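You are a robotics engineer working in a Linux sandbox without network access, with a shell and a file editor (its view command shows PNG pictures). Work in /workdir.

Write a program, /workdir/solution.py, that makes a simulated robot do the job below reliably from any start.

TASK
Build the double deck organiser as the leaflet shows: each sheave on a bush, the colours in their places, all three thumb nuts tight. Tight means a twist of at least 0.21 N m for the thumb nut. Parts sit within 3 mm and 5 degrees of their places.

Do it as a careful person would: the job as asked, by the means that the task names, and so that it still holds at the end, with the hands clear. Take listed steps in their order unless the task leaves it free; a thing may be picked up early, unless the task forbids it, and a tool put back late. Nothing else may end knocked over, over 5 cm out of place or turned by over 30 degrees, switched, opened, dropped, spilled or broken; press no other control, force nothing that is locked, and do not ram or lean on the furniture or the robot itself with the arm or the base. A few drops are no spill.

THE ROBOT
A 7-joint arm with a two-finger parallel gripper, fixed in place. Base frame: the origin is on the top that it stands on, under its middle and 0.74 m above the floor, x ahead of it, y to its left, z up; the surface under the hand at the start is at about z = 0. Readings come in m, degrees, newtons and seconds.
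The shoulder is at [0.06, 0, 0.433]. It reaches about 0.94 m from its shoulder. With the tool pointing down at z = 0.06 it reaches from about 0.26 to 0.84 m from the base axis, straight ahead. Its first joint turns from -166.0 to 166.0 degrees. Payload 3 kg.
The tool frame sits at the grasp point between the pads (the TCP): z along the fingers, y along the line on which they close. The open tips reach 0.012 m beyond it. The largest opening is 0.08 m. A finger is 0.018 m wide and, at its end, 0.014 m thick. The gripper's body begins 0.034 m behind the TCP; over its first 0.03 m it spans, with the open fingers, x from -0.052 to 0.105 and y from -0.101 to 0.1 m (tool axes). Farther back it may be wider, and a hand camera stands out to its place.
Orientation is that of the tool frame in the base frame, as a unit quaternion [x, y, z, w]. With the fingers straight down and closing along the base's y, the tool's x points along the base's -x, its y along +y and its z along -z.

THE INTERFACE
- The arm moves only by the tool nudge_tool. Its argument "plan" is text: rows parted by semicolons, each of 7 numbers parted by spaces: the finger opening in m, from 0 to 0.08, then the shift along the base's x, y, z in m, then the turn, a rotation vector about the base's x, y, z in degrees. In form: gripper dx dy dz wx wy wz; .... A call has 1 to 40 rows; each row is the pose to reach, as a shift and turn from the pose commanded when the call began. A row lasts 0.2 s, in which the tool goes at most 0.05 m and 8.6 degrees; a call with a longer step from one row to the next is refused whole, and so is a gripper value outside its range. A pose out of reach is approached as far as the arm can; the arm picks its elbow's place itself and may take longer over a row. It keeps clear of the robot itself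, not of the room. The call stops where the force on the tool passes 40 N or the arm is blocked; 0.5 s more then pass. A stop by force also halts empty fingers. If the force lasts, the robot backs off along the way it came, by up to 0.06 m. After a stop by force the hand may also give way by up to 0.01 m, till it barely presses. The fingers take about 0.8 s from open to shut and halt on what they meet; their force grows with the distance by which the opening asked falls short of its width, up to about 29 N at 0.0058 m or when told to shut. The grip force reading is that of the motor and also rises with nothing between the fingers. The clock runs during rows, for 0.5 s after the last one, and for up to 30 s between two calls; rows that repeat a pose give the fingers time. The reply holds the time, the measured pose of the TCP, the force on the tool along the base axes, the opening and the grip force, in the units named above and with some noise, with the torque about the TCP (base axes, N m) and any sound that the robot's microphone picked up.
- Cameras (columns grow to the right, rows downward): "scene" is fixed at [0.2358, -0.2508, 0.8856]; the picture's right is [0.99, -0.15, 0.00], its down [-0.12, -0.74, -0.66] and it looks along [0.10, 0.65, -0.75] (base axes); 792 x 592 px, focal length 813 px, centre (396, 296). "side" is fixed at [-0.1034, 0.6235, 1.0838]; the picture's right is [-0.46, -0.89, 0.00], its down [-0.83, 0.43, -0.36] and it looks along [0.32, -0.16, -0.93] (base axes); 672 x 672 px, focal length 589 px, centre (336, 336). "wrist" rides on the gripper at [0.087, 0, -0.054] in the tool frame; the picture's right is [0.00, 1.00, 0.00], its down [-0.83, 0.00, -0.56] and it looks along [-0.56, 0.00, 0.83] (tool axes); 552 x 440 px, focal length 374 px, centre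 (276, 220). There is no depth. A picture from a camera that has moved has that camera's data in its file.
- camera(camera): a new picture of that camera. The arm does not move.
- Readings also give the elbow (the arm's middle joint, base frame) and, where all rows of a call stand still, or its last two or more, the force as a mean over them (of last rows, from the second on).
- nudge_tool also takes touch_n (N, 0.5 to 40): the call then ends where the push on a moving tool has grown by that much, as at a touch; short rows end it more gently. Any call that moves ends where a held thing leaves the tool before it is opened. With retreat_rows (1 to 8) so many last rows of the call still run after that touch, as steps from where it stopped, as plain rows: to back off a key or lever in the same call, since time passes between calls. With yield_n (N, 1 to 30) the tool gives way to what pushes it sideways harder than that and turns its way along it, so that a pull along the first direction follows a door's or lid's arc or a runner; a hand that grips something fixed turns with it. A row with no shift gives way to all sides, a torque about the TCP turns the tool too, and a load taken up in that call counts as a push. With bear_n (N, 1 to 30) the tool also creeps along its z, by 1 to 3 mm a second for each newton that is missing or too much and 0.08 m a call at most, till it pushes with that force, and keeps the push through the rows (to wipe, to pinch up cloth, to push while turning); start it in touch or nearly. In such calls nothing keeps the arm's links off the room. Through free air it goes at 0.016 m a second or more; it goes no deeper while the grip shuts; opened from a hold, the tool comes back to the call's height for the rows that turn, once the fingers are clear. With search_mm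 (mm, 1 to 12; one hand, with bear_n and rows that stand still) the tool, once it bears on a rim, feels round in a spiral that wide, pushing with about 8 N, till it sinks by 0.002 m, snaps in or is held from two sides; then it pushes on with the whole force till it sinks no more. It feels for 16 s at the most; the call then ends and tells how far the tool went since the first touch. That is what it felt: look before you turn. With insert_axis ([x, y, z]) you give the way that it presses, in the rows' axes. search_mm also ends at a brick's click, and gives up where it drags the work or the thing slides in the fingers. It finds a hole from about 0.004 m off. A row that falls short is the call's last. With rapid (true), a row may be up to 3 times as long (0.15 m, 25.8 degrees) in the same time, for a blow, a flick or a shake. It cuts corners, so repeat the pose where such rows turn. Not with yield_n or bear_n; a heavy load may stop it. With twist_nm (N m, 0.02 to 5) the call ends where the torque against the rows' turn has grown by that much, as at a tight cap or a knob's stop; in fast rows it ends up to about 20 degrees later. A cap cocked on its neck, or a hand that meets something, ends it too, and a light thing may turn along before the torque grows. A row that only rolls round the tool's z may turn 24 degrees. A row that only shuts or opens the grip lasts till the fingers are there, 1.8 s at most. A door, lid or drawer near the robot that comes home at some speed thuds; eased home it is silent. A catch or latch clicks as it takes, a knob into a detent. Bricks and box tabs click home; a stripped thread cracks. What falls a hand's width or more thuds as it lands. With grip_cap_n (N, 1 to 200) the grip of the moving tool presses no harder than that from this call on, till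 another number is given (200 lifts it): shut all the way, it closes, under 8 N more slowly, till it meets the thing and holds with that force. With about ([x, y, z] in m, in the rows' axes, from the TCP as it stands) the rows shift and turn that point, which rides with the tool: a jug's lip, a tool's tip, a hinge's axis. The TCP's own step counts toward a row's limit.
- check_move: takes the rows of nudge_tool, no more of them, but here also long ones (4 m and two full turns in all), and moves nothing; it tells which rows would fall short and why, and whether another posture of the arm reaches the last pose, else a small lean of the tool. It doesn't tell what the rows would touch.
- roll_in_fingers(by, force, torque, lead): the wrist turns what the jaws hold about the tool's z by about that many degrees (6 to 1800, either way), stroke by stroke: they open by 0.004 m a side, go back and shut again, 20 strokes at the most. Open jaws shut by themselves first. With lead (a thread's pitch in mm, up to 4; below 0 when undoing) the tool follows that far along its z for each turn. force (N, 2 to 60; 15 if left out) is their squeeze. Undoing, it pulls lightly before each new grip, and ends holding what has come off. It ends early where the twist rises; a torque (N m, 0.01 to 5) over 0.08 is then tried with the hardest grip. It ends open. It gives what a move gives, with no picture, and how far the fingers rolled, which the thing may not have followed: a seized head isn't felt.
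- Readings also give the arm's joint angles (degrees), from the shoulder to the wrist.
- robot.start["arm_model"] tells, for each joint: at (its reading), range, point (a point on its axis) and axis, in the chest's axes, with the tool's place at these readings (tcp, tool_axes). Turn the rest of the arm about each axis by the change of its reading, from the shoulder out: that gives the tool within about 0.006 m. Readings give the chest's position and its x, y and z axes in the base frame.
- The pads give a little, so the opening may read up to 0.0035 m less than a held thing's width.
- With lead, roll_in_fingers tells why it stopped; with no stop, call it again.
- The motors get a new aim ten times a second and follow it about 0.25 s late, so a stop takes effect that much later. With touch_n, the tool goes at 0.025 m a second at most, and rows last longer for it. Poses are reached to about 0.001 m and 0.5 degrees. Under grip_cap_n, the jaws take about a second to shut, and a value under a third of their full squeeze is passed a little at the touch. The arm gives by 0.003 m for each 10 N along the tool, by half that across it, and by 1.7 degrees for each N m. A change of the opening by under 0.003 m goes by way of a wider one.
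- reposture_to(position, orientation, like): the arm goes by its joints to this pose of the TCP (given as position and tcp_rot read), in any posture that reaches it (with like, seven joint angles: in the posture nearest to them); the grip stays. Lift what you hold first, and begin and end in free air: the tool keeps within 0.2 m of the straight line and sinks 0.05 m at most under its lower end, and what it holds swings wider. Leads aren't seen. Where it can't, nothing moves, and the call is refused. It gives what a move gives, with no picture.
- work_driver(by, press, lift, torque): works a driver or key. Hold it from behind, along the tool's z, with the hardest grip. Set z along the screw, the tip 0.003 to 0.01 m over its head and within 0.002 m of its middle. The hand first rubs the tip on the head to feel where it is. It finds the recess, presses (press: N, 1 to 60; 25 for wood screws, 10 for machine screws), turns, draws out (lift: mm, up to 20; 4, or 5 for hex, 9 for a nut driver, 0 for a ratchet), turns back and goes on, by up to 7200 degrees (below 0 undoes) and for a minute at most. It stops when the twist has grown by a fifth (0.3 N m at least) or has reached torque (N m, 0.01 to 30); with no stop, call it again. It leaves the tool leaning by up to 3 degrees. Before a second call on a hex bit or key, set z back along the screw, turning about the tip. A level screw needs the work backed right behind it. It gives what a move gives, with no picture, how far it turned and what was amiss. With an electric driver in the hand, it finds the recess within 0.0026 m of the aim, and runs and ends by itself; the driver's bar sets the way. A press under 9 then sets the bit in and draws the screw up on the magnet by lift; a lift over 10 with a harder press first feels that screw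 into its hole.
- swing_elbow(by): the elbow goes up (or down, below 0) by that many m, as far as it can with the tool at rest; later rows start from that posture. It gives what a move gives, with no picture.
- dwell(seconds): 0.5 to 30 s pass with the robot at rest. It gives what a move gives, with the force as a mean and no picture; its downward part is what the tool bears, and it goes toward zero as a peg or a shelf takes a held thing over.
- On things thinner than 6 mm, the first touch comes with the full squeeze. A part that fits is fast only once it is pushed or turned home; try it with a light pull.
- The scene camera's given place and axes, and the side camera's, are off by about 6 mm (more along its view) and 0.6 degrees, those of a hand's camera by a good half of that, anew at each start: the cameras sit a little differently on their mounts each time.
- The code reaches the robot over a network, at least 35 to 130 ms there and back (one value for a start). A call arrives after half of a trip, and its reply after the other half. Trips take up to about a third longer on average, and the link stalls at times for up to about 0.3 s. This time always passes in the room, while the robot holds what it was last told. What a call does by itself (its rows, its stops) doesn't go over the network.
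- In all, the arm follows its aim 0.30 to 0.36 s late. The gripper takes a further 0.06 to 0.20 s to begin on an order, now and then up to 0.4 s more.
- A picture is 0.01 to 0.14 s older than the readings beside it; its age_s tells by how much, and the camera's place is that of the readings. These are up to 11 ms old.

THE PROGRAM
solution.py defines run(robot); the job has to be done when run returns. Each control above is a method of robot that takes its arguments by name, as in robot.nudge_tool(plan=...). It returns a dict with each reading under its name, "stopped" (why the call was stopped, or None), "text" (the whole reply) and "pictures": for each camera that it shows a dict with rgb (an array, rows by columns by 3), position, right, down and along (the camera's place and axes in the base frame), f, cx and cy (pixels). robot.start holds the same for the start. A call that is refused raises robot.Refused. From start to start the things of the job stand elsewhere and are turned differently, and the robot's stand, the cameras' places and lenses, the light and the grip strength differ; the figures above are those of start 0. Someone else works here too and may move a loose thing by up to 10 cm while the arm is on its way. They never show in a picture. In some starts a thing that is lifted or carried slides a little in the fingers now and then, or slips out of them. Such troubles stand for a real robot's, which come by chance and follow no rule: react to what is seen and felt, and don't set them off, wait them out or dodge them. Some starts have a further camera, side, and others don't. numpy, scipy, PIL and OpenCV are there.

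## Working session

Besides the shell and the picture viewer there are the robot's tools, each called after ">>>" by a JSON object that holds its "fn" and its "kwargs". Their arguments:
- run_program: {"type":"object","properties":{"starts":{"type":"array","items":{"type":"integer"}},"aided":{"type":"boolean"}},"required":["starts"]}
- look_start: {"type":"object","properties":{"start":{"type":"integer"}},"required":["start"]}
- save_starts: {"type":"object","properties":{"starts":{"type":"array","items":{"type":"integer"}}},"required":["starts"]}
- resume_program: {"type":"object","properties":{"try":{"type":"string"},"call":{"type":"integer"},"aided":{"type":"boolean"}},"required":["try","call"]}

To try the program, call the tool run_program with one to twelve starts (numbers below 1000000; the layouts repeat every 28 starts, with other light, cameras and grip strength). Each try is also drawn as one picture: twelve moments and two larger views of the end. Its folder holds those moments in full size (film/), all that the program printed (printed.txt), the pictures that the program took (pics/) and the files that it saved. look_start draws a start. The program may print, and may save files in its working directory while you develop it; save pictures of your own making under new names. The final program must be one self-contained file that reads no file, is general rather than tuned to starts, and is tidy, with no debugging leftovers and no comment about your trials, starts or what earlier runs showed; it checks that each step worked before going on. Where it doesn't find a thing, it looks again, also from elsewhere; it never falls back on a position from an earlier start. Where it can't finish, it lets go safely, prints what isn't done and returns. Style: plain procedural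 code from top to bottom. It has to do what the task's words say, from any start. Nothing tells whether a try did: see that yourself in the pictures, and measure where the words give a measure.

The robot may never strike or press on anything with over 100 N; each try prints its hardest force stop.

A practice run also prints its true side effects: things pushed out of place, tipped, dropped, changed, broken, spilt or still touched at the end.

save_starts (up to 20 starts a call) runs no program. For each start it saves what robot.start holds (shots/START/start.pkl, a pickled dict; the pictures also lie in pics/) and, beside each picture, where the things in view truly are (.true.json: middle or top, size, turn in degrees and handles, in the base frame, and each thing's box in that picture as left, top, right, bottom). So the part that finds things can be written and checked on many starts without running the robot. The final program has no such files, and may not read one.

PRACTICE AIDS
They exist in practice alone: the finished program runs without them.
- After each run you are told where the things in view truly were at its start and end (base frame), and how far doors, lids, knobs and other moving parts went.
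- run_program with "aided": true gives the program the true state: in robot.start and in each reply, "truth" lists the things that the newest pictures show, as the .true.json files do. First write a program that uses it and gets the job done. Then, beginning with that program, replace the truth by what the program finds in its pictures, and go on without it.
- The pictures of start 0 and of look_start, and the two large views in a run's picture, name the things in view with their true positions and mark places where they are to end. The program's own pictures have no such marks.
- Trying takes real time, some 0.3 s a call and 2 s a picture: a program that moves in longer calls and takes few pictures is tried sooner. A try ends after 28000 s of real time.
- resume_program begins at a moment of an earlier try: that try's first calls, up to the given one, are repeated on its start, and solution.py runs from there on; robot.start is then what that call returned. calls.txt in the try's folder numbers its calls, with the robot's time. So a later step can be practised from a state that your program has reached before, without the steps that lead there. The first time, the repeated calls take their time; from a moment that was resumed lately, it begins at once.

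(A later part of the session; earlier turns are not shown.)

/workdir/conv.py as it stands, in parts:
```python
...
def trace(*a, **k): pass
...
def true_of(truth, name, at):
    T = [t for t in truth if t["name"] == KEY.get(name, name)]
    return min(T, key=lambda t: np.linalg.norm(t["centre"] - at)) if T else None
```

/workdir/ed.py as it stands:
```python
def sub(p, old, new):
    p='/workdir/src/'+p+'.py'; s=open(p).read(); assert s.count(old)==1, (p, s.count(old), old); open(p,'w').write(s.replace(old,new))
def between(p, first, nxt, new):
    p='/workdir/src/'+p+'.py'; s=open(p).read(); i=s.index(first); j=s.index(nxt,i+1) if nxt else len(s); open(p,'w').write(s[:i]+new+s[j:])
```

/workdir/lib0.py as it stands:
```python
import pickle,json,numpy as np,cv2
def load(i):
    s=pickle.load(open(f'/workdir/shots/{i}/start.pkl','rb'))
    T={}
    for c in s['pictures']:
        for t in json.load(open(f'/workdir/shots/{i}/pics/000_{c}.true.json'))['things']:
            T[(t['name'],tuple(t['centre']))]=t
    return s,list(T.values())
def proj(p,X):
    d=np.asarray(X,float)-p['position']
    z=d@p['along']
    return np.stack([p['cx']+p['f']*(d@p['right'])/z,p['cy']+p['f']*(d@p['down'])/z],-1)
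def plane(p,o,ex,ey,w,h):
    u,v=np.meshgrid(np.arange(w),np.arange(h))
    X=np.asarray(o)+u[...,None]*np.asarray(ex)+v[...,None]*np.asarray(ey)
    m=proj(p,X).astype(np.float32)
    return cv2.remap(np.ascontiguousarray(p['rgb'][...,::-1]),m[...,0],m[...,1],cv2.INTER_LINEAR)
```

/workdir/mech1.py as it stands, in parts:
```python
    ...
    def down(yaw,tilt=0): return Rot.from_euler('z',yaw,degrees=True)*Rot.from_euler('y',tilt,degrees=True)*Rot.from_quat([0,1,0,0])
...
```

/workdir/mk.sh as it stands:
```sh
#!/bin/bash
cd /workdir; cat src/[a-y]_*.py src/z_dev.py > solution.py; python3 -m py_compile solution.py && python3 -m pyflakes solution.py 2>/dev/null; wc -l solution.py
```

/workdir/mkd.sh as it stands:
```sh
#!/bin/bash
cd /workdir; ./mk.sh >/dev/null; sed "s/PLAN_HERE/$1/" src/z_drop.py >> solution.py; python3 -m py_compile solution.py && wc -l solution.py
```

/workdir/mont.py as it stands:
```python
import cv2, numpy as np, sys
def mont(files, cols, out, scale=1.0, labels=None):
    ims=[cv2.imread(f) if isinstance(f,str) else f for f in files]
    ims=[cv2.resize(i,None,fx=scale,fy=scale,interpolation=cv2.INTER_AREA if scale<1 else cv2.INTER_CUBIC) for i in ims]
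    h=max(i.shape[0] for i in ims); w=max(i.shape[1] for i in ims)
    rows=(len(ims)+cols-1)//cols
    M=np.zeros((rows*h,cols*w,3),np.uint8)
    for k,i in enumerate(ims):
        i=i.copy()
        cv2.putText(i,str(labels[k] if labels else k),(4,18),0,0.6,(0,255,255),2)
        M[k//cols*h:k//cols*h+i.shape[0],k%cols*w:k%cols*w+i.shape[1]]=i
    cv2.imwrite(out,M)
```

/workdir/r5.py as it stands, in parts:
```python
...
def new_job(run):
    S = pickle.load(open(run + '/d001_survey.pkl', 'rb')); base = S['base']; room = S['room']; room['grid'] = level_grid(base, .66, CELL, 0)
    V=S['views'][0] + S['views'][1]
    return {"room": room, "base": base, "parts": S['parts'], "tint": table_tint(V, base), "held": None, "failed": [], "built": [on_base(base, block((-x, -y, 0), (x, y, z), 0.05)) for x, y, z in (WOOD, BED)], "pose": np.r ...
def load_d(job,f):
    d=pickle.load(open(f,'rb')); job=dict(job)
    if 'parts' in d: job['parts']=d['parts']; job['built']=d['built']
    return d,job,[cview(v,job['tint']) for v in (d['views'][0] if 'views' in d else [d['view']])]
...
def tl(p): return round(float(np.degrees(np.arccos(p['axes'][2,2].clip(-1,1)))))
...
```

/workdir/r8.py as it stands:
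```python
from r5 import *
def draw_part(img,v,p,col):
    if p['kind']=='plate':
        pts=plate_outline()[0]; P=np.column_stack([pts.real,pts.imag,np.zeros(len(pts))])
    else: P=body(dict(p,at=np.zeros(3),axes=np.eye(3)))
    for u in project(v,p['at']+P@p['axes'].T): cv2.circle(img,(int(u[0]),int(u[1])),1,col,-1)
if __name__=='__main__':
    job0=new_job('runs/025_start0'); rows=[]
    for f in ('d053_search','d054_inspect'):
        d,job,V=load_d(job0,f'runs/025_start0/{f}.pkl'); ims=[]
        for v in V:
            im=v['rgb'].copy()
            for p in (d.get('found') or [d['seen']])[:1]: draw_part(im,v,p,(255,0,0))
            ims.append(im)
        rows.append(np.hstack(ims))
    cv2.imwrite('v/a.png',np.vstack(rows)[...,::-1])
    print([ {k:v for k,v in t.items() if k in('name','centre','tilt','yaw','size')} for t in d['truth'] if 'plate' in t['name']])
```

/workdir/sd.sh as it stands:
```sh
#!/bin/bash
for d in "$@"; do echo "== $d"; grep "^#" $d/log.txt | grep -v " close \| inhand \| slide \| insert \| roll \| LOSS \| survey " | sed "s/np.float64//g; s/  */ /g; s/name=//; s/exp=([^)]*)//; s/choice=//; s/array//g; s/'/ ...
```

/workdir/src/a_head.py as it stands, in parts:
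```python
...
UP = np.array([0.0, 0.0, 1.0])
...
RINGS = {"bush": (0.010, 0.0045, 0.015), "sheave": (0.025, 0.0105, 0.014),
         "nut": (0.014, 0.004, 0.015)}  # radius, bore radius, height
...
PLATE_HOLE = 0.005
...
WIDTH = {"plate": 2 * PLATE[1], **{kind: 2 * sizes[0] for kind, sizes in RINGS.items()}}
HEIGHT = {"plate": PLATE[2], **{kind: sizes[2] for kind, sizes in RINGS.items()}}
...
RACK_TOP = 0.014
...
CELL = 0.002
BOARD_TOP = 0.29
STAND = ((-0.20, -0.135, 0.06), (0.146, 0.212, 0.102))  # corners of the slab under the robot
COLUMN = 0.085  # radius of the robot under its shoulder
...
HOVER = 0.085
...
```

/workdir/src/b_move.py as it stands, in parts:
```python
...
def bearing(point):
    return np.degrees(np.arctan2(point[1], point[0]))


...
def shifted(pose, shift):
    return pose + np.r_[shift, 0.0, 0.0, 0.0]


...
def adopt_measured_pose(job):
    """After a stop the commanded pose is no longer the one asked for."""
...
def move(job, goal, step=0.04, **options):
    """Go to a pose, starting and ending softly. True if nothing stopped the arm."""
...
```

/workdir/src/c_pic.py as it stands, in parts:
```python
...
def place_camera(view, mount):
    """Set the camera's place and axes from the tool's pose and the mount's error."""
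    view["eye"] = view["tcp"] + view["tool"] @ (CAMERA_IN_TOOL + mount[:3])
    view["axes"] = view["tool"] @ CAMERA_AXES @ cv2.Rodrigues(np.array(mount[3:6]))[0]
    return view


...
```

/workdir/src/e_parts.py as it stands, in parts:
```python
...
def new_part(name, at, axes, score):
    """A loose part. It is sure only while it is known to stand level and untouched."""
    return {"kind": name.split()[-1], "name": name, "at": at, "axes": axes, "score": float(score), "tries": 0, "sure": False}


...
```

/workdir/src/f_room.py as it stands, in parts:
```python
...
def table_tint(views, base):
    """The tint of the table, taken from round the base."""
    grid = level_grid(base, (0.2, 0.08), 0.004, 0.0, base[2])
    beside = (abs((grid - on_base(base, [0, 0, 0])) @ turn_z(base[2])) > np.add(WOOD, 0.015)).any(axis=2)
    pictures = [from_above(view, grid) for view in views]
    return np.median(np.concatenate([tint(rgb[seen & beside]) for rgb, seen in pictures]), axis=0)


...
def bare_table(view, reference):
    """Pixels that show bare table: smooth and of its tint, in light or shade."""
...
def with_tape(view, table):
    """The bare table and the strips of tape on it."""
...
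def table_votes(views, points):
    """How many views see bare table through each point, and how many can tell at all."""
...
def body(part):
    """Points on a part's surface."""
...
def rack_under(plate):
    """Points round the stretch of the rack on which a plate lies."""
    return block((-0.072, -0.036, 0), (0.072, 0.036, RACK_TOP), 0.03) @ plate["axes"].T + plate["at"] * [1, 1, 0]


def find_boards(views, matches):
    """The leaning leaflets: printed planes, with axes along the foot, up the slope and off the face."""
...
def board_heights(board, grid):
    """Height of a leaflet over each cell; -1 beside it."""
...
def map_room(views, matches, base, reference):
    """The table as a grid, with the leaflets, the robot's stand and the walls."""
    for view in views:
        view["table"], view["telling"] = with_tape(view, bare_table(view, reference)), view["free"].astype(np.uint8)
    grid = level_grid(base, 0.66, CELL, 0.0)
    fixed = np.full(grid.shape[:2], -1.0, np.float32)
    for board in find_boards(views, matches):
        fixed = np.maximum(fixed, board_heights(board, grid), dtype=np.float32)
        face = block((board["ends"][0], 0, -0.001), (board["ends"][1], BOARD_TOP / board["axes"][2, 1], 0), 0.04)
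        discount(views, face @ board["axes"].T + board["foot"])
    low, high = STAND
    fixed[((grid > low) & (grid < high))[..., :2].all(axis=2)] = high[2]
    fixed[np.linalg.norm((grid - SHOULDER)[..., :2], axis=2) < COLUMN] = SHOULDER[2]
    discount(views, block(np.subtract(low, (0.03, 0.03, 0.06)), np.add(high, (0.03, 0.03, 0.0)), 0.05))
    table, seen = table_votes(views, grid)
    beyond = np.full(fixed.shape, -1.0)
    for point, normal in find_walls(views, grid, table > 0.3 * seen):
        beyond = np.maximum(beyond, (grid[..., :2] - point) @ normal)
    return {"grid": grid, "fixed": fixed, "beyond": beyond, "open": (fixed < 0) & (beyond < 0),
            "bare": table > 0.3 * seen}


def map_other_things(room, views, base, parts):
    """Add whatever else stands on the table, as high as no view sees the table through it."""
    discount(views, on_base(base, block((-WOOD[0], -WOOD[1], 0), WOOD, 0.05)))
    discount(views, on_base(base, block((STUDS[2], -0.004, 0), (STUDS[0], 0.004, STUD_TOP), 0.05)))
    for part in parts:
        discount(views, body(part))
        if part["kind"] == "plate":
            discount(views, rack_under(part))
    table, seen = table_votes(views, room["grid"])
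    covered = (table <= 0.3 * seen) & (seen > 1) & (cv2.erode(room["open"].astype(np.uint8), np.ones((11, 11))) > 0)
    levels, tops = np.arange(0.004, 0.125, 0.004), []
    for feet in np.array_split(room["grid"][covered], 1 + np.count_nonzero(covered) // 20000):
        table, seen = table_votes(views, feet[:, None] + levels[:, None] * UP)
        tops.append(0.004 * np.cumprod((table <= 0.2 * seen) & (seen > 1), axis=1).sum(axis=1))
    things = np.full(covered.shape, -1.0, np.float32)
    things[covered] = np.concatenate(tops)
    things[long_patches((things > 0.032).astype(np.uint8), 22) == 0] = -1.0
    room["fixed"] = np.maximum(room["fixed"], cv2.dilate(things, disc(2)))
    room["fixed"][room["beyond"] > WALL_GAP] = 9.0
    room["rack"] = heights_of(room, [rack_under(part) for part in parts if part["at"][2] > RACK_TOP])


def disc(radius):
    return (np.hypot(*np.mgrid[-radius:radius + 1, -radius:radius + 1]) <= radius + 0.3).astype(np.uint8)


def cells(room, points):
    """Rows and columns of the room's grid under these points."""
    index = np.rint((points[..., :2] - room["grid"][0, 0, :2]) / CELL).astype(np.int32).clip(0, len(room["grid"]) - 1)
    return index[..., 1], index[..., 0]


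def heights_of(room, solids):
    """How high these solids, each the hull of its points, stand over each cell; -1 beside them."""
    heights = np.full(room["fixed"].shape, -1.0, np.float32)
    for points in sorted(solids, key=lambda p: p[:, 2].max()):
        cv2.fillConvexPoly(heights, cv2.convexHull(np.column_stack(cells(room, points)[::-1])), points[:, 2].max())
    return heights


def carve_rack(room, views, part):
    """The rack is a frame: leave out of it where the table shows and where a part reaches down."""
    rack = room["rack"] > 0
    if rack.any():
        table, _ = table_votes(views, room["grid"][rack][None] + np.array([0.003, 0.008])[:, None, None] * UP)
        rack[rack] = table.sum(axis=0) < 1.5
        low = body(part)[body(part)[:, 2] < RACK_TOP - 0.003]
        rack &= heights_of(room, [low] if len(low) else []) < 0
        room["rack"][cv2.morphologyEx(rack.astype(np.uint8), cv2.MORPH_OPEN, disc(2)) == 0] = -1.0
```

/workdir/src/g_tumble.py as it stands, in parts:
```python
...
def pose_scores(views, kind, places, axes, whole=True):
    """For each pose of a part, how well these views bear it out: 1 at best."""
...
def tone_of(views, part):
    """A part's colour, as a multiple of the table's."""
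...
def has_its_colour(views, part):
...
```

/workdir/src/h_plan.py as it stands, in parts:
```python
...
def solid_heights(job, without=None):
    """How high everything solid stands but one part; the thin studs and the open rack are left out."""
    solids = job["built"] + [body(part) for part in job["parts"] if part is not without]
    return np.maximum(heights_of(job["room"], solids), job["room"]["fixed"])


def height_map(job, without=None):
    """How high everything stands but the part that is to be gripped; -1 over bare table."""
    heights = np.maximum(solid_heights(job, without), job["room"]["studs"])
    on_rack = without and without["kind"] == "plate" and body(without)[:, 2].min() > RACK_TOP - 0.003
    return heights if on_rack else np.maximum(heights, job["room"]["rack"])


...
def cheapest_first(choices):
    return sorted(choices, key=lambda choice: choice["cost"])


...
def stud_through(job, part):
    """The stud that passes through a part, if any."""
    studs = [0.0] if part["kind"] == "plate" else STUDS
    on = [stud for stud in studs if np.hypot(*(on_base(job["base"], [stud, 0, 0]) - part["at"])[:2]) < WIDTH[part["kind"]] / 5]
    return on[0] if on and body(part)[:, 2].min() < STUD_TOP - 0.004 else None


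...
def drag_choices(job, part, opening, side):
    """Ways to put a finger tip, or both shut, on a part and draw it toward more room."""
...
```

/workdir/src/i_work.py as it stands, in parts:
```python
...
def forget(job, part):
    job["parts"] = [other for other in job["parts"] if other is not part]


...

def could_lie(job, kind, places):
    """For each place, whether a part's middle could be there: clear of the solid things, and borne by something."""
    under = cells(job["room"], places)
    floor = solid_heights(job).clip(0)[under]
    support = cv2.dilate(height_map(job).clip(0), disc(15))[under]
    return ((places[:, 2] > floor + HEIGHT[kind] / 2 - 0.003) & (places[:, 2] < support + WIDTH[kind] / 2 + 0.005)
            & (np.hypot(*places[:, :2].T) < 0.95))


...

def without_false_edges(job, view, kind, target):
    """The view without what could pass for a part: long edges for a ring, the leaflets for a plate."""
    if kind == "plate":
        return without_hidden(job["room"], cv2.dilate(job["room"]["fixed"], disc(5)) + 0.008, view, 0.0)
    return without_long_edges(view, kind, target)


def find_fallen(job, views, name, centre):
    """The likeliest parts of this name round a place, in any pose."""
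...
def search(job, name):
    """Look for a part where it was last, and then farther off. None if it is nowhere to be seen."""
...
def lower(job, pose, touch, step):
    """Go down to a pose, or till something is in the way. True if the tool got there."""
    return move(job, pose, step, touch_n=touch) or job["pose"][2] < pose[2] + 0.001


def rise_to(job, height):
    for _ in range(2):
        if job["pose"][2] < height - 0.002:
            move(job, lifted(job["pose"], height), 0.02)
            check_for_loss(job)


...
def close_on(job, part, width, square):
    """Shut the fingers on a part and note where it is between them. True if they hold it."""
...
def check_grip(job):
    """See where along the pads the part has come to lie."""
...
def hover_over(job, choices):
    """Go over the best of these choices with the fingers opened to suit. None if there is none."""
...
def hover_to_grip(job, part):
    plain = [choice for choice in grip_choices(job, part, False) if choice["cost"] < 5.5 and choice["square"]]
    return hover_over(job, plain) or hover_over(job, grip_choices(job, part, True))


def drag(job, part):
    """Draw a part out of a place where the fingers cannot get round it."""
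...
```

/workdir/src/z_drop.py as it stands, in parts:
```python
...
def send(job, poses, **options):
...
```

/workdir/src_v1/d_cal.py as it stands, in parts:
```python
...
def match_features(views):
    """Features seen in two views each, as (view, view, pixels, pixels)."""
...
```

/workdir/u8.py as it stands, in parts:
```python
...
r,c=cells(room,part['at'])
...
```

View /workdir/v/a.png

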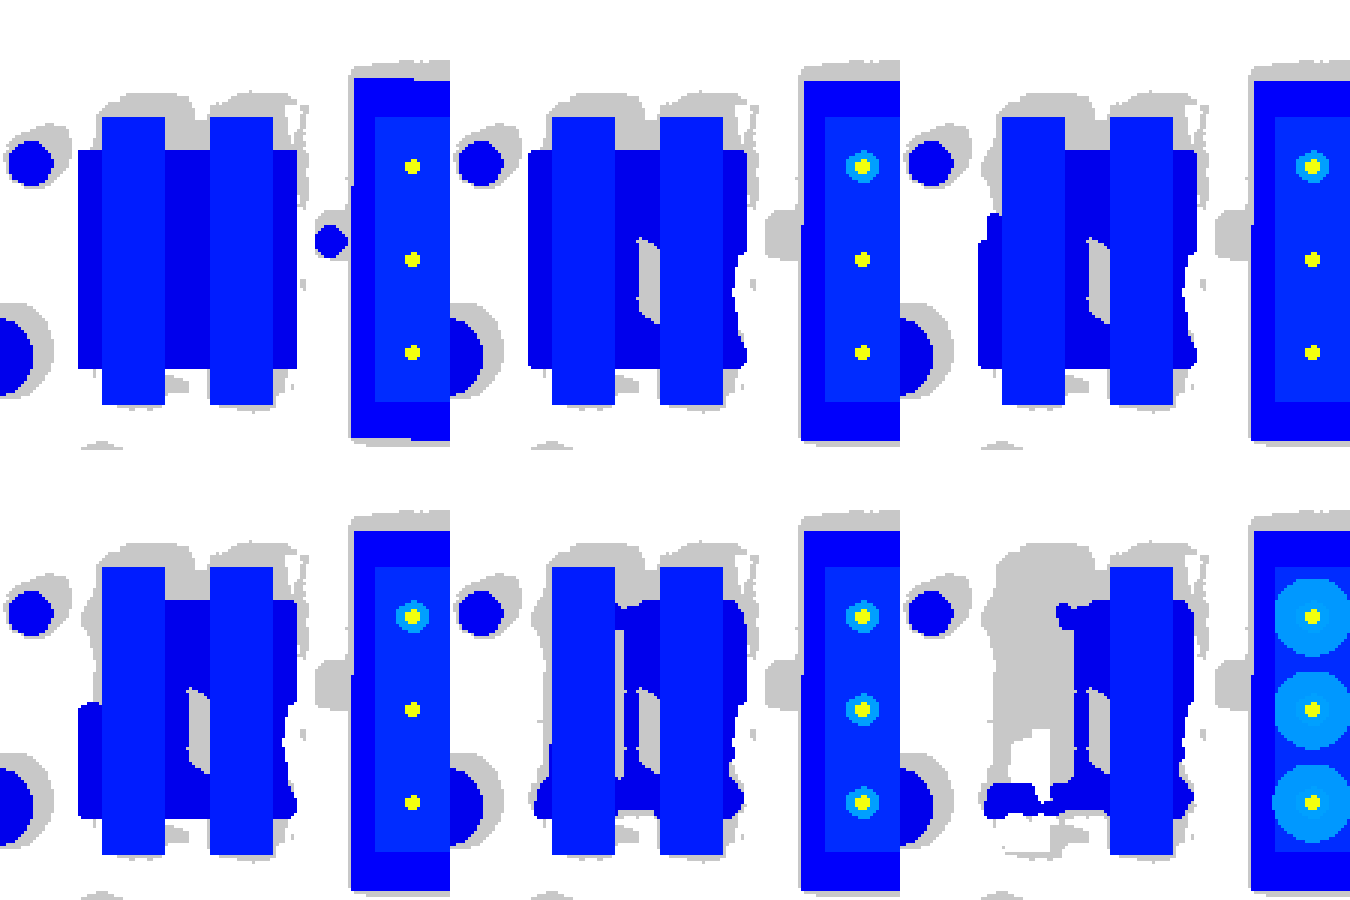

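View /workdir/v/b.png

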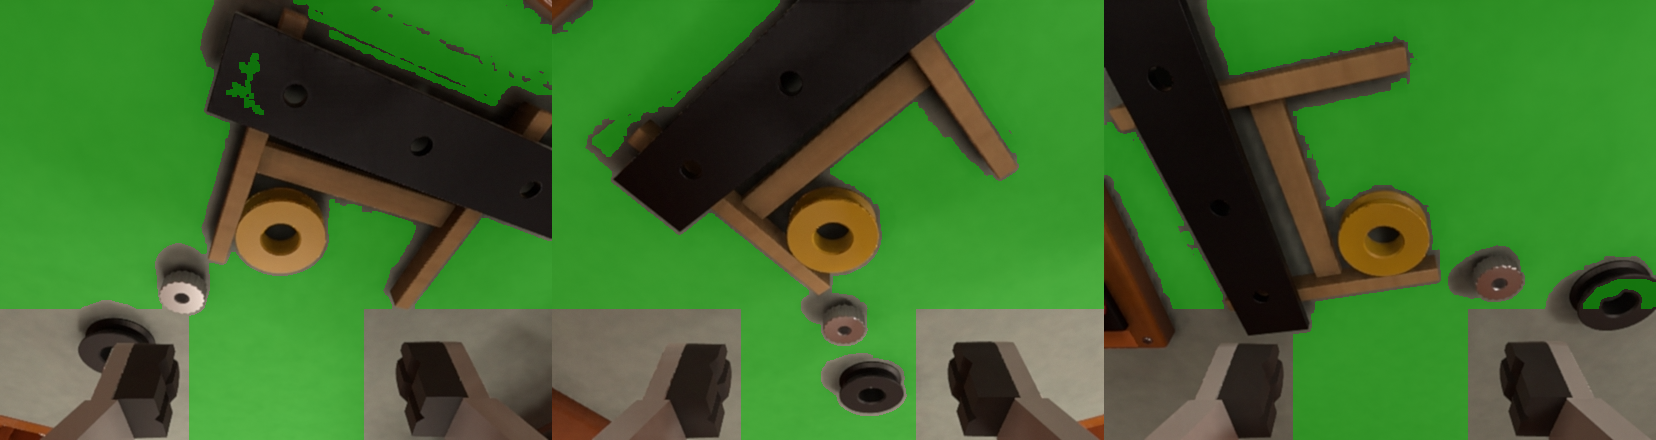

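```bash
cd /workdir && cat dev.py; ls v/cal*.pkl | wc -l; cat > r16.py <<'E'
from conv import *
import sys
ims=[]
for s in range(int(sys.argv[1]),28,2):
    views,matches,mount,base=pickle.load(open(f'v/cal{s}.pkl','rb'))
    wide=[v for v in views if v['eye'][2]>0.4]
    t=table_tint(views,base)
    for v in wide: v["table"], v["telling"] = with_tape(v, bare_table(v, t)), v["free"].astype(np.uint8)
    B=find_boards(wide,matches)
    room=map_room(wide,matches,base,t)
    out=[]
    for b in B:
        n=b['axes'][:,2]; back=-n*[1,1,0]/np.hypot(*n[:2])
        d=(room['grid']-b['foot'])@back
        bare=cv2.morphologyEx((room['bare']&room['open']).astype(np.uint8),cv2.MORPH_OPEN,disc(4))>0
        top=BOARD_TOP*n[2]/np.hypot(*n[:2])
        out.append(f"foot {(b['foot']-np.r_[base[:2],0])@back:.3f} top {top:.3f} len {b['ends'][1]-b['ends'][0]:.2f} table to {np.percentile(d[bare],99.97):.3f} dir {bearing(back):.0f}")
    print(s,np.round(base,2),' | '.join(out),flush=True)
E
python3 r16.py 0 > v/o0.txt 2>&1 & python3 r16.py 1 > v/o1.txt 2>&1; wait; sort -n v/o0.txt v/o1.txt
```

```text
import glob,pickle,time,json,os
for f in sorted(glob.glob('/workdir/src/[a-y]_*.py')): exec(open(f).read())
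from lib0 import load
from mont import mont
def datasets():
    D={}
    for f in sorted(glob.glob('/workdir/runs/*/views.pkl')):
        D[int(f.split('start')[1].split('/')[0])]=f
    return D
8
                                         ~~~~^^^^^^^^^^^^^^^^^^^^^^
                                         ~~~~^^^^^^^^^^^^^^^^^^^^^^
    views,matches,mount,base=pickle.load(open(f'v/cal{s}.pkl','rb'))
    views,matches,mount,base=pickle.load(open(f'v/cal{s}.pkl','rb'))
  File "/workdir/r16.py", line 5, in <module>
  File "/workdir/r16.py", line 5, in <module>
0 [ 0.37  0.43 90.06] foot 0.095 top 0.166 len 0.42 table to 0.196 dir -0
FileNotFoundError: [Errno 2] No such file or directory: 'v/cal1.pkl'
FileNotFoundError: [Errno 2] No such file or directory: 'v/cal4.pkl'
Traceback (most recent call last):
Traceback (most recent call last):
2 [ 0.57  0.04 45.  ] foot 0.095 top 0.167 len 0.42 table to 0.332 dir -45
```

```bash
cd /workdir && python3 - <<'E'
import glob,re
D={}
for f in sorted(glob.glob('runs/*/d001_survey.pkl')):
    D[int(re.search(r'start(\d+)',f)[1])%28]=f
print(sorted(D), len(D))
E
cat > r16.py <<'E'
from conv import *
import sys,re
D={}
for f in sorted(glob.glob('runs/*/d001_survey.pkl')):
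    D[int(re.search(r'start(\d+)',f)[1])%28]=f
for s in sorted(D)[int(sys.argv[1])::2]:
    S=pickle.load(open(D[s],'rb')); base=S['base']; wide,close=S['views']
    for v in wide+close: place_camera(v,S['mount'])
    matches=match_features(wide+close)
    t=table_tint(wide+close,base)
    room=map_room(wide,matches,base,t)
    B=find_boards(wide,matches)
    out=[]
    for b in B:
        n=b['axes'][:,2]; back=-n*[1,1,0]/np.hypot(*n[:2])
        d=(room['grid']-b['foot'])@back
        bare=cv2.morphologyEx((room['bare']&room['open']).astype(np.uint8),cv2.MORPH_OPEN,disc(4))>0
        top=BOARD_TOP*n[2]/np.hypot(*n[:2])
        P=[(p['at']-b['foot'])@back for p in S.get('parts',S.get('found'))]
        out.append(f"foot {(b['foot']-np.r_[base[:2],0])@back:.3f} top {top:.3f} table {np.percentile(d[bare],99.97):.3f} part {max(P):.3f} dir {bearing(back):.0f}")
    print(s,np.round(base,2),' | '.join(out),flush=True)
E
python3 r16.py 0 > v/o0.txt 2>&1 & python3 r16.py 1 > v/o1.txt 2>&1; wait; sort -n v/o0.txt v/o1.txt
```

```text
[0, 1, 2, 3, 4, 5, 6, 7, 8, 9, 10, 11, 12, 13, 14, 15, 16, 17, 18, 19, 20, 21, 22, 23, 24, 25, 26, 27] 28
0 [ 0.37  0.43 90.03] 
1 [ 0.38  0.42 90.05] 
2 [ 0.57  0.04 45.03] 
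3 [ 0.57  0.04 45.02] 
4 [ 0.38  0.43 90.02] 
5 [ 0.37  0.37 90.  ] 
6 [ 0.37  0.42 90.07] 
7 [  0.04  -0.57 315.02] 
8 [ 0.38  0.42 90.02] 
9 [ 0.49 -0.04 44.96] 
10 [ 0.32  0.43 89.98] 
11 [ 0.38  0.42 90.01] 
12 [ 0.38  0.42 90.05] 
13 [ 0.37 -0.32  0.02] 
14 [ 0.37  0.43 90.02] 
15 [ 0.57  0.04 44.99] 
16 [ 0.57  0.04 44.99] 
17 [ 0.38  0.43 90.01] 
18 [ 0.37  0.42 90.02] 
19 [ 0.57  0.04 45.05] 
20 [ 0.37  0.43 90.02] 
21 [  0.04  -0.57 315.07] 
22 [ 0.37  0.42 90.02] 
23 [ 0.57  0.04 45.03] 
24 [ 0.37  0.42 89.99] 
25 [ 0.42 -0.38  0.06] 
26 [ 0.42 -0.37  0.02] 
27 [ 0.37  0.43 90.04] 
```

```bash
cd /workdir && python3 - <<'E'
s=open('r16.py').read()
s=s.replace("    B=find_boards(wide,matches)\n","    for v in wide: v['telling']=v['free'].astype(np.uint8)\n    B=find_boards(wide,matches)\n")
open('r16.py','w').write(s)
E
python3 r16.py 0 > v/o0.txt 2>&1 & python3 r16.py 1 > v/o1.txt 2>&1; wait; sort -n v/o0.txt v/o1.txt | cut -c1-160
```

```text
                                         ~~~~~^^^^^^^^^^^^^^^^^^^^^^^^
    P=[(p['at']-b['foot'])@back for p in S.get('parts',S.get('found'))]
  File "/workdir/r16.py", line 20, in <module>
0 [ 0.37  0.43 90.03] foot 0.095 top 0.169 table 0.194 part 0.059 dir -0 | foot 0.110 top 0.173 table 0.185 part 0.049 dir -1
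Traceback (most recent call last):
TypeError: 'int' object is not iterable
1 [ 0.38  0.42 90.05] foot 0.080 top 0.167 table 0.233 part 0.096 dir -4 | foot 0.110 top 0.167 table 0.187 part 0.050 dir -1
2 [ 0.57  0.04 45.03] foot 0.095 top 0.166 table 0.195 part -0.030 dir -45 | foot 0.104 top 0.171 table 0.190 part -0.035 dir -46
3 [ 0.57  0.04 45.02] foot 0.094 top 0.167 table 0.198 part -0.048 dir -45 | foot 0.109 top 0.168 table 0.187 part -0.059 dir -46
4 [ 0.38  0.43 90.02] foot 0.094 top 0.166 table 0.197 part 0.045 dir 0 | foot 0.107 top 0.162 table 0.187 part 0.029 dir -0
5 [ 0.37  0.37 90.  ] foot 0.102 top 0.168 table 0.191 part -0.004 dir -0 | foot 0.106 top 0.172 table 0.188 part -0.011 dir -1
6 [ 0.37  0.42 90.07] foot 0.100 top 0.169 table 0.192 part -0.032 dir -0 | foot 0.104 top 0.168 table 0.187 part -0.036 dir -0
7 [  0.04  -0.57 315.02] foot 0.100 top 0.168 table 0.214 part -0.041 dir -134 | foot 0.099 top 0.170 table 0.223 part -0.040 dir -135
8 [ 0.38  0.42 90.02] foot 0.095 top 0.168 table 0.196 part -0.026 dir -0 | foot 0.107 top 0.161 table 0.185 part -0.038 dir -0
9 [ 0.49 -0.04 44.96] foot 0.090 top 0.168 table 0.204 part 0.028 dir -45 | foot 0.106 top 0.170 table 0.191 part 0.015 dir -46
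10 [ 0.32  0.43 89.98] foot 0.104 top 0.166 table 0.185 part -0.037 dir -0 | foot 0.130 top 0.145 table 0.179 part -0.059 dir -4
11 [ 0.38  0.42 90.01] foot 0.094 top 0.165 table 0.527 part -0.041 dir -1
12 [ 0.38  0.42 90.05] foot 0.094 top 0.168 table 0.198 part -0.041 dir 0 | foot 0.108 top 0.165 table 0.186 part -0.053 dir -1
13 [ 0.37 -0.32  0.02] foot 0.094 top 0.166 table 0.196 part -0.037 dir -90 | foot 0.099 top 0.172 table 0.190 part -0.042 dir -90
14 [ 0.37  0.43 90.02] foot 0.097 top 0.167 table 0.196 part 0.043 dir -0 | foot 0.075 top 0.183 table 0.204 part 0.048 dir 3
15 [ 0.57  0.04 44.99] foot 0.094 top 0.167 table 0.195 part -0.019 dir -45 | foot 0.092 top 0.169 table 0.195 part -0.019 dir -44
16 [ 0.57  0.04 44.99] foot 0.094 top 0.167 table 0.195 part -0.028 dir -45 | foot 0.115 top 0.163 table 0.183 part -0.041 dir -47
17 [ 0.38  0.43 90.01] foot 0.095 top 0.167 table 0.195 part -0.001 dir 0 | foot 0.093 top 0.178 table 0.193 part -0.003 dir 1
18 [ 0.37  0.42 90.02] foot 0.095 top 0.167 table 0.194 part 0.004 dir 0 | foot 0.106 top 0.172 table 0.186 part -0.005 dir -0
19 [ 0.57  0.04 45.05] foot 0.094 top 0.168 table 0.198 part 0.040 dir -45 | foot 0.125 top 0.159 table 0.181 part 0.021 dir -48
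20 [ 0.37  0.43 90.02] foot 0.094 top 0.168 table 0.403 part 0.041 dir 0 | foot 0.102 top 0.176 table 0.392 part 0.031 dir 1
21 [  0.04  -0.57 315.07] foot 0.090 top 0.168 table 0.208 part -0.058 dir -133 | foot 0.090 top 0.180 table 0.207 part -0.059 dir -133
22 [ 0.37  0.42 90.02] foot 0.096 top 0.167 table 0.202 part 0.007 dir -2 | foot 0.100 top 0.175 table 0.190 part -0.006 dir 0
23 [ 0.57  0.04 45.03] foot 0.094 top 0.168 table 0.193 part 0.044 dir -44 | foot 0.100 top 0.171 table 0.188 part 0.036 dir -45
24 [ 0.37  0.42 89.99] foot 0.097 top 0.168 table 0.191 part -0.030 dir 0 | foot 0.095 top 0.184 table 0.192 part -0.029 dir 1
25 [ 0.42 -0.38  0.06] foot 0.094 top 0.167 table 0.313 part 0.049 dir -90 | foot 0.110 top 0.162 table 0.307 part 0.039 dir -91
27 [ 0.37  0.43 90.04] foot 0.095 top 0.166 table 0.197 part -0.029 dir 0 | foot 0.115 top 0.159 table 0.183 part -0.043 dir -1
```

```bash
cd /workdir && cat ed.py && python3 - <<'E'
from ed import *
sub('a_head','BOARD_TOP = 0.29\n','BOARD_TOP, BOARD_DEPTH = 0.29, 0.19  # a leaflet\'s easel; what stands behind it cannot be seen\n')
sub('f_room','''    fixed = np.full(grid.shape[:2], -1.0, np.float32)
    for board in find_boards(views, matches):
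        fixed = np.maximum(fixed, board_heights(board, grid), dtype=np.float32)
''','''    fixed, beyond = np.full((2, *grid.shape[:2]), -1.0, np.float32)
    for board in find_boards(views, matches):
        fixed = np.maximum(fixed, board_heights(board, grid), dtype=np.float32)
        beyond = np.maximum(beyond, (grid - board["foot"]) @ np.cross(UP, board["axes"][:, 0]) - BOARD_DEPTH)
''')
sub('f_room','''    beyond = np.full(fixed.shape, -1.0)
    for point''','''    for point''')
sub('f_room','''    room["rack"] = heights_of(room, [rack_under(part) for part in parts if part["at"][2] > RACK_TOP])
''','''    room["rack"] = room["round rack"] = heights_of(room, [rack_under(part) for part in parts if part["at"][2] > RACK_TOP])
''')
between('f_room','def carve_rack','@@END@@','') if False else None
s=open('src/f_room.py').read()
s=s[:s.index('def carve_rack')]+'''def carve_rack(room, views, part):
    """The rack is a frame: leave out of it where these views show the table and where a part reaches down."""
    rack = room["round rack"] > 0
    if rack.any():
        table, _ = table_votes(views, room["grid"][rack][None] + np.array([0.003, 0.008])[:, None, None] * UP)
        rack[rack] = table.sum(axis=0) < 1.5
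        low = body(part)[body(part)[:, 2] < RACK_TOP - 0.003]
        rack &= heights_of(room, [low] if len(low) else []) < 0
        room["rack"] = np.where(cv2.morphologyEx(rack.astype(np.uint8), cv2.MORPH_OPEN, disc(1)), room["round rack"], -1.0)
'''
open('src/f_room.py','w').write(s)
between('i_work','def could_lie','def without_false_edges','''def floor_for(job, kind):
    """How high the solid things stand, but for those that fit into a part's bore."""
    bore = PLATE_HOLE if kind == "plate" else RINGS[kind][1]
    return cv2.morphologyEx(solid_heights(job).clip(0), cv2.MORPH_OPEN, disc(int(bore / CELL) + 1))


def could_lie(job, kind, places):
    """For each place, whether a part's middle could be there: clear of the solid things, and borne by something."""
    under = cells(job["room"], places)
    support = cv2.dilate(height_map(job).clip(0), disc(15))[under]
    return ((places[:, 2] > floor_for(job, kind)[under] + HEIGHT[kind] / 2 - 0.003)
            & (places[:, 2] < support + WIDTH[kind] / 2 + 0.005) & (np.hypot(*places[:, :2].T) < 0.95))


def believable(job, views, found, least):
    """The finds that fit the pictures and what is known of the table; of those in one place, the best."""
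    kind, kept = found[0]["kind"], []
    floor = cv2.erode(floor_for(job, kind), disc(2))
    for part, possible in zip(found, could_lie(job, kind, np.array([part["at"] for part in found]))):
        sunk = np.mean(body(part)[:, 2] < floor[cells(job["room"], body(part))] - 0.003)
        if (possible and sunk < 0.06 and part["score"] > least + 0.15 * (kind == "plate") and has_its_colour(views, part)
                and all(np.linalg.norm(part["at"] - other["at"]) > 0.012 for other in kept)):
            kept.append(part)
    return kept


''')
E
cat > r17.py <<'E'
from r8 import *
import re
rows=[]
for run in sorted(glob.glob('runs/02[357]_start*')+glob.glob('runs/021_start*')):
    fs=sorted(glob.glob(run+'/d*_inspect.pkl'))
    if not fs or not os.path.exists(run+'/d001_survey.pkl'): continue
    job0=new_job(run)
    for f in fs:
        d=pickle.load(open(f,'rb')); p=d['seen']
        if not p or not d.get('truth'): continue
        job=dict(job0,parts=d['parts'],built=d['built'])
        t=true_of(d['truth'],p['name'],p['at']); err=np.linalg.norm(t['centre']-p['at']) if t else 9
        floor=cv2.erode(floor_for(job,p['kind']),disc(2))
        sunk=np.mean(body(p)[:,2]<floor[cells(job['room'],body(p))]-0.003)
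        rows.append((err<0.006,sunk,p['score'],p['name'],f[5:]))
T=[r for r in rows if r[0]];F=[r for r in rows if not r[0]]
print(len(T),len(F))
print('true sunk>0',[(round(r[1],2),r[3],r[4]) for r in T if r[1]>0])
print('true low score',[(round(r[2],2),r[3],r[4]) for r in T if r[2]<0.56])
print('false',[(round(r[1],2),round(r[2],2),r[3][:5],r[4][:17]) for r in F])
E
python3 r17.py 2>&1 | sed 's/np.float64//g'
```

```text
def sub(p, old, new):
    p='/workdir/src/'+p+'.py'; s=open(p).read(); assert s.count(old)==1, (p, s.count(old), old); open(p,'w').write(s.replace(old,new))
def between(p, first, nxt, new):
    p='/workdir/src/'+p+'.py'; s=open(p).read(); i=s.index(first); j=s.index(nxt,i+1) if nxt else len(s); open(p,'w').write(s[:i]+new+s[j:])
142 58
true sunk>0 [((0.25), 'green sheave', '021_start4/d051_inspect.pkl'), ((0.25), 'green sheave', '021_start4/d063_inspect.pkl'), ((0.29), 'green sheave', '021_start4/d067_inspect.pkl'), ((0.3), 'green sheave', '021_start4/d069_inspect.pkl'), ((0.28), 'green sheave', '021_start4/d073_inspect.pkl'), ((0.22), 'green sheave', '021_start4/d077_inspect.pkl'), ((0.28), 'green sheave', '021_start4/d079_inspect.pkl'), ((0.22), 'green sheave', '021_start4/d083_inspect.pkl'), ((0.29), 'green sheave', '021_start4/d087_inspect.pkl'), ((0.22), 'green sheave', '021_start4/d099_inspect.pkl'), ((0.22), 'green sheave', '021_start4/d113_inspect.pkl'), ((0.22), 'blue sheave', '023_start13/d079_inspect.pkl')]
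true low score [(0.49, 'green sheave', '021_start4/d067_inspect.pkl'), (0.49, 'green sheave', '021_start4/d069_inspect.pkl'), (0.46, 'green sheave', '021_start4/d073_inspect.pkl'), (0.52, 'green sheave', '021_start4/d077_inspect.pkl'), (0.49, 'green sheave', '021_start4/d079_inspect.pkl'), (0.52, 'green sheave', '021_start4/d083_inspect.pkl'), (0.5, 'green sheave', '021_start4/d087_inspect.pkl'), (0.54, 'green sheave', '021_start4/d113_inspect.pkl'), (0.56, 'nut', '025_start1/d117_inspect.pkl'), (0.51, 'nut', '025_start19/d094_inspect.pkl'), (0.49, 'nut', '025_start5/d097_inspect.pkl'), (0.55, 'bush', '027_start10/d016_inspect.pkl'), (0.55, 'bush', '027_start12/d009_inspect.pkl'), (0.54, 'bush', '027_start12/d012_inspect.pkl'), (0.53, 'nut', '027_start12/d130_inspect.pkl')]
false [((0.0), 0.6, 'nut', '021_start2/d098_i'), ((0.0), 0.75, 'nut', '023_start27/d091_'), ((0.0), 0.41, 'green', '023_start4/d040_i'), ((0.0), 0.55, 'nut', '023_start4/d125_i'), ((0.0), 0.73, 'nut', '023_start4/d127_i'), ((0.0), 0.59, 'nut', '023_start4/d130_i'), ((0.14), 0.76, 'middl', '025_start0/d054_i'), ((0.0), 0.69, 'middl', '025_start0/d056_i'), ((0.07), 0.7, 'middl', '025_start0/d058_i'), ((0.0), 0.7, 'middl', '025_start0/d060_i'), ((0.0), 0.7, 'middl', '025_start0/d062_i'), ((0.0), 0.55, 'middl', '025_start0/d064_i'), ((0.0), 0.48, 'middl', '025_start0/d066_i'), ((0.07), 0.71, 'middl', '025_start0/d068_i'), ((0.11), 0.69, 'middl', '025_start0/d070_i'), ((0.0), 0.73, 'middl', '025_start0/d072_i'), ((0.0), 0.72, 'middl', '025_start0/d074_i'), ((0.0), 0.71, 'middl', '025_start0/d076_i'), ((0.0), 0.7, 'middl', '025_start0/d078_i'), ((0.0), 0.71, 'middl', '025_start0/d080_i'), ((0.0), 0.72, 'middl', '025_start0/d082_i'), ((0.0), 0.71, 'middl', '025_start0/d084_i'), ((0.0), 0.71, 'middl', '025_start0/d086_i'),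 ((0.0), 0.71, 'middl', '025_start0/d088_i'), ((0.0), 0.71, 'middl', '025_start0/d090_i'), ((0.0), 0.66, 'nut', '025_start1/d106_i'), ((0.0), 0.56, 'nut', '025_start19/d120_'), ((0.0), 0.48, 'nut', '027_start16/d107_'), ((0.58), 0.53, 'black', '027_start17/d108_'), ((0.4), 0.49, 'black', '027_start17/d113_'), ((0.31), 0.63, 'black', '027_start17/d115_'), ((0.56), 0.52, 'black', '027_start17/d117_'), ((0.35), 0.63, 'black', '027_start17/d119_'), ((0.4), 0.5, 'black', '027_start17/d121_'), ((0.6), 0.54, 'black', '027_start17/d123_'), ((0.41), 0.6, 'black', '027_start17/d125_'), ((0.3), 0.65, 'black', '027_start17/d127_'), ((0.57), 0.52, 'black', '027_start17/d129_'), ((0.25), 0.64, 'black', '027_start17/d131_'), ((0.6), 0.51, 'black', '027_start17/d133_'), ((0.27), 0.66, 'black', '027_start17/d135_'), ((0.6), 0.54, 'black', '027_start17/d137_'), ((0.25), 0.61, 'black', '027_start17/d139_'), ((0.18), 0.41, 'black', '027_start17/d141_'), ((0.24), 0.42, 'black', '027_start17/d143_'), ((0.27), 0.42, 'black', '027_start17/d145_'), ((0.16), 0.51, 'black', '027_start24/d105_'), ((0.09), 0.4, 'black', '027_start24/d110_'), ((0.06), 0.49, 'black', '027_start24/d112_'), ((0.22), 0.43, 'black', '027_start24/d118_'), ((0.21), 0.42, 'black', '027_start24/d124_'), ((0.23), 0.4, 'black', '027_start24/d134_'), ((0.2), 0.42, 'black', '027_start24/d139_'), ((0.2), 0.41, 'black', '027_start24/d144_'), ((0.19), 0.43, 'black', '027_start24/d150_'), ((0.14), 0.46, 'black', '027_start24/d156_'), ((0.0), 0.72, 'nut', '027_start25/d143_'), ((0.0), 0.69, 'nut', '027_start25/d149_')]
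```

```bash
cd /workdir && cat > r18.py <<'E'
from r8 import *
rows=[]
for run,f in (('runs/021_start4','d051_inspect'),('runs/023_start13','d079_inspect')):
    job0=new_job(run); d,job,V=load_d(job0,f'{run}/{f}.pkl'); p=d['seen']
    floor=cv2.erode(floor_for(job,p['kind']),disc(2)); B=body(p); fl=floor[cells(job['room'],B)]
    print(p['at'],tl(p),np.unique(fl.round(3)))
    rows.append(np.hstack([v['rgb'] for v in V]))
cv2.imwrite('v/a.png',np.vstack(rows)[...,::-1])
E
python3 r18.py
```

```text
[0.149 0.128 0.007] 0 [0.  0.1]
[ 0.16  -0.068  0.007] 0 [0.    0.102]
```

View /workdir/v/a.png

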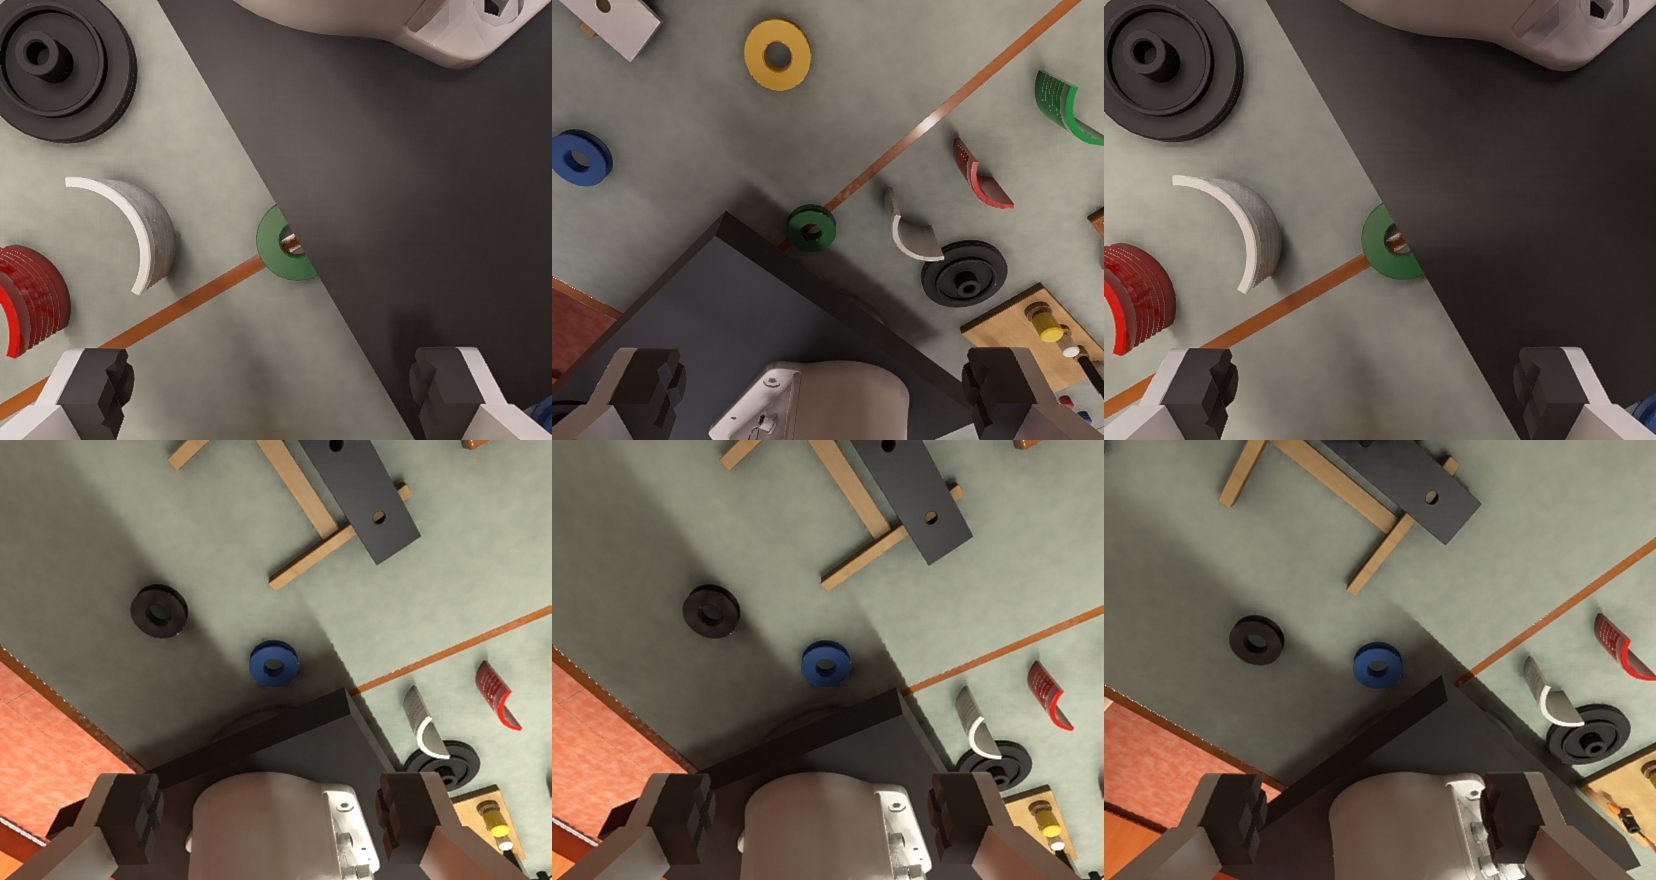

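```bash
cd /workdir && python3 - <<'E'
from ed import *
sub('i_work','''    floor = cv2.erode(floor_for(job, kind), disc(2))
''','''    floor = cv2.erode(floor_for(job, kind), disc(2))
    floor[np.isclose(floor, STAND[1][2])] = 0.0  # the stand overhangs the table
''')
E
cat > r19.py <<'E'
from r8 import *
for run,ns in (('runs/027_start17',(100,102)),('runs/027_start22',(45,47,79)),('runs/027_start24',(102,103,104,121,127))):
    job0=new_job(run)
    for n in ns:
        fs=glob.glob(f'{run}/d{n:03d}_search.pkl')
        if not fs: continue
        d,job,V=load_d(job0,fs[0]); t0=time.time()
        F=find_fallen(job,V,d['name'],d['place'])
        print(run[-7:],n,d['place'],[(np.round(p['at'],3).tolist(),tl(p),round(p['score'],2)) for p in F[:3]],round(time.time()-t0))
        t=true_of(d['truth'],d['name'],d['place']); p=new_part(d['name'],np.array(t['centre']),np.eye(3),0)
        W=[without_false_edges(job,v,'sheave',d['place']) for v in V]
        print('   true',p['at'],pose_scores(V,'sheave',p['at'][None],np.eye(3)[None]),pose_scores(W,'sheave',p['at'][None],np.eye(3)[None]),pose_scores(V,'sheave',p['at'][None],np.eye(3)[None],False),has_its_colour(V,p),tone_of(V,p))
E
python3 r19.py 2>&1 | sed 's/np.float64//g'
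```

```text
start17 100 [0.374 0.364 0.088] [([0.376, 0.363, 0.05], 0, 0.7)] 29
   true [0.375 0.363 0.05 ] [0.729] [0.676] [0.645] True [0.371 0.333 0.34 ]
start17 102 [0.374 0.364 0.088] [([0.376, 0.363, 0.049], 0, 0.7)] 24
   true [0.375 0.363 0.05 ] [0.725] [0.672] [0.649] True [0.367 0.33  0.343]
start22 45 [0.375 0.364 0.088] [([0.375, 0.363, 0.029], 0, 0.71)] 22
   true [0.375 0.363 0.029] [0.75] [0.685] [0.691] True [0.461 0.788 0.52 ]
start22 47 [0.375 0.364 0.088] [([0.375, 0.362, 0.029], 0, 0.71)] 22
   true [0.375 0.363 0.029] [0.75] [0.684] [0.693] True [0.463 0.785 0.515]
start22 79 [0.175 0.425 0.028] [([0.366, 0.354, 0.046], 0, 0.49), ([0.365, 0.351, 0.062], 81, 0.38)] 22
   true [0.375 0.363 0.029] [0.773] [0.693] [0.721] True [0.453 0.786 0.51 ]
start24 103 [0.375 0.362 0.088] [([0.375, 0.362, 0.051], 0, 0.67)] 23
   true [0.375 0.363 0.05 ] [0.716] [0.663] [0.654] True [0.358 0.315 0.32 ]
start24 104 [0.375 0.362 0.088] [([0.375, 0.362, 0.051], 0, 0.67)] 22
   true [0.375 0.363 0.05 ] [0.716] [0.663] [0.654] True [0.358 0.315 0.32 ]
start24 121 [0.377 0.327 0.024] [([0.374, 0.363, 0.05], 0, 0.67)] 21
   true [0.375 0.364 0.05 ] [0.678] [0.638] [0.612] True [0.362 0.318 0.319]
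start24 127 [0.37  0.326 0.024] [([0.375, 0.364, 0.05], 0, 0.69)] 21
   true [0.375 0.364 0.05 ] [0.725] [0.684] [0.687] True [0.409 0.367 0.377]
```

```bash
cd /workdir && python3 - <<'E'
from ed import *
between('i_work','def drag(job, part)','def let_go','''def drag(job, part):
    """Draw a part out of a place where the fingers cannot get round it. False if no finger can reach it."""
    choices = [choice for fingers in ((0.0, 0), (0.08, 1), (0.08, -1)) for choice in drag_choices(job, part, *fingers)]
    choice = hover_over(job, cheapest_first(choices))
    trace(job, "drag", name=part["name"], choice=choice)
    if not choice:
        return False
    pose = choice["pose"]
    job["failed"].append(pose)
    lower(job, shifted(pose, 0.02 * UP), 4.0, 0.02)
    if not move(job, shifted(pose, -0.004 * UP), 0.002, touch_n=3.0) and job["pose"][2] < pose[2] + 0.015:
        start = job["pose"].copy()
        send(job, np.array([shifted(start, share * choice["way"]) for share in np.linspace(0, 1, 40)]),
             bear_n=3.0, insert_axis=[0.0, 0.0, -1.0])
        adopt_measured_pose(job)
        part["at"] = part["at"] + (job["pose"] - start)[:3] * [1, 1, 0]
    rise_to(job, pose[2] + HOVER)
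    return True


def pick(job, part):
    """Grip a part and lift it; where that cannot be done or keeps failing, draw it into the open. True if it is in the hand."""
    loose = stud_through(job, part) is None
    dragged = loose and len(job["failed"]) % 4 == 3 and drag(job, part)
    choice = not dragged and hover_to_grip(job, part)
    part["sure"], part["tries"] = False, part["tries"] + 1
    if not choice:
        if loose and not dragged:
            drag(job, part)
        return False
    pose = choice["pose"]
    trace(job, "grip", name=part["name"], cost=round(choice["cost"], 1), width=choice["width"], opening=round(choice["opening"], 3), square=choice["square"], pose=np.round(pose, 4))
    if (lower(job, shifted(pose, 0.02 * UP), 6.0, 0.02) and lower(job, pose, 4.0, 0.005)
            and close_on(job, part, choice["width"], choice["square"])):
        forget(job, part)
        if choice["square"]:
            check_grip(job)
    else:
        job["failed"].append(pose)
    rise_to(job, pose[2] + HOVER)
    return job["held"] is not None


''')
E
sed -i 's/room\["rack"\] = heights_of/room["rack"] = room["round rack"] = heights_of/' conv.py
sed -i "s/    V=S\['views'\]\[0\]/    room.setdefault('round rack', room['rack'].copy())\n    V=S['views'][0]/" r5.py
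./mkd.sh '{"plate":0.6,"bush":0.15,"sheave":0.12,"nut":0.3}'; ls -d runs/*start26
```

```text
2064 solution.py
runs/013_start26
runs/016_start26
runs/020_start26
runs/022_start26
```

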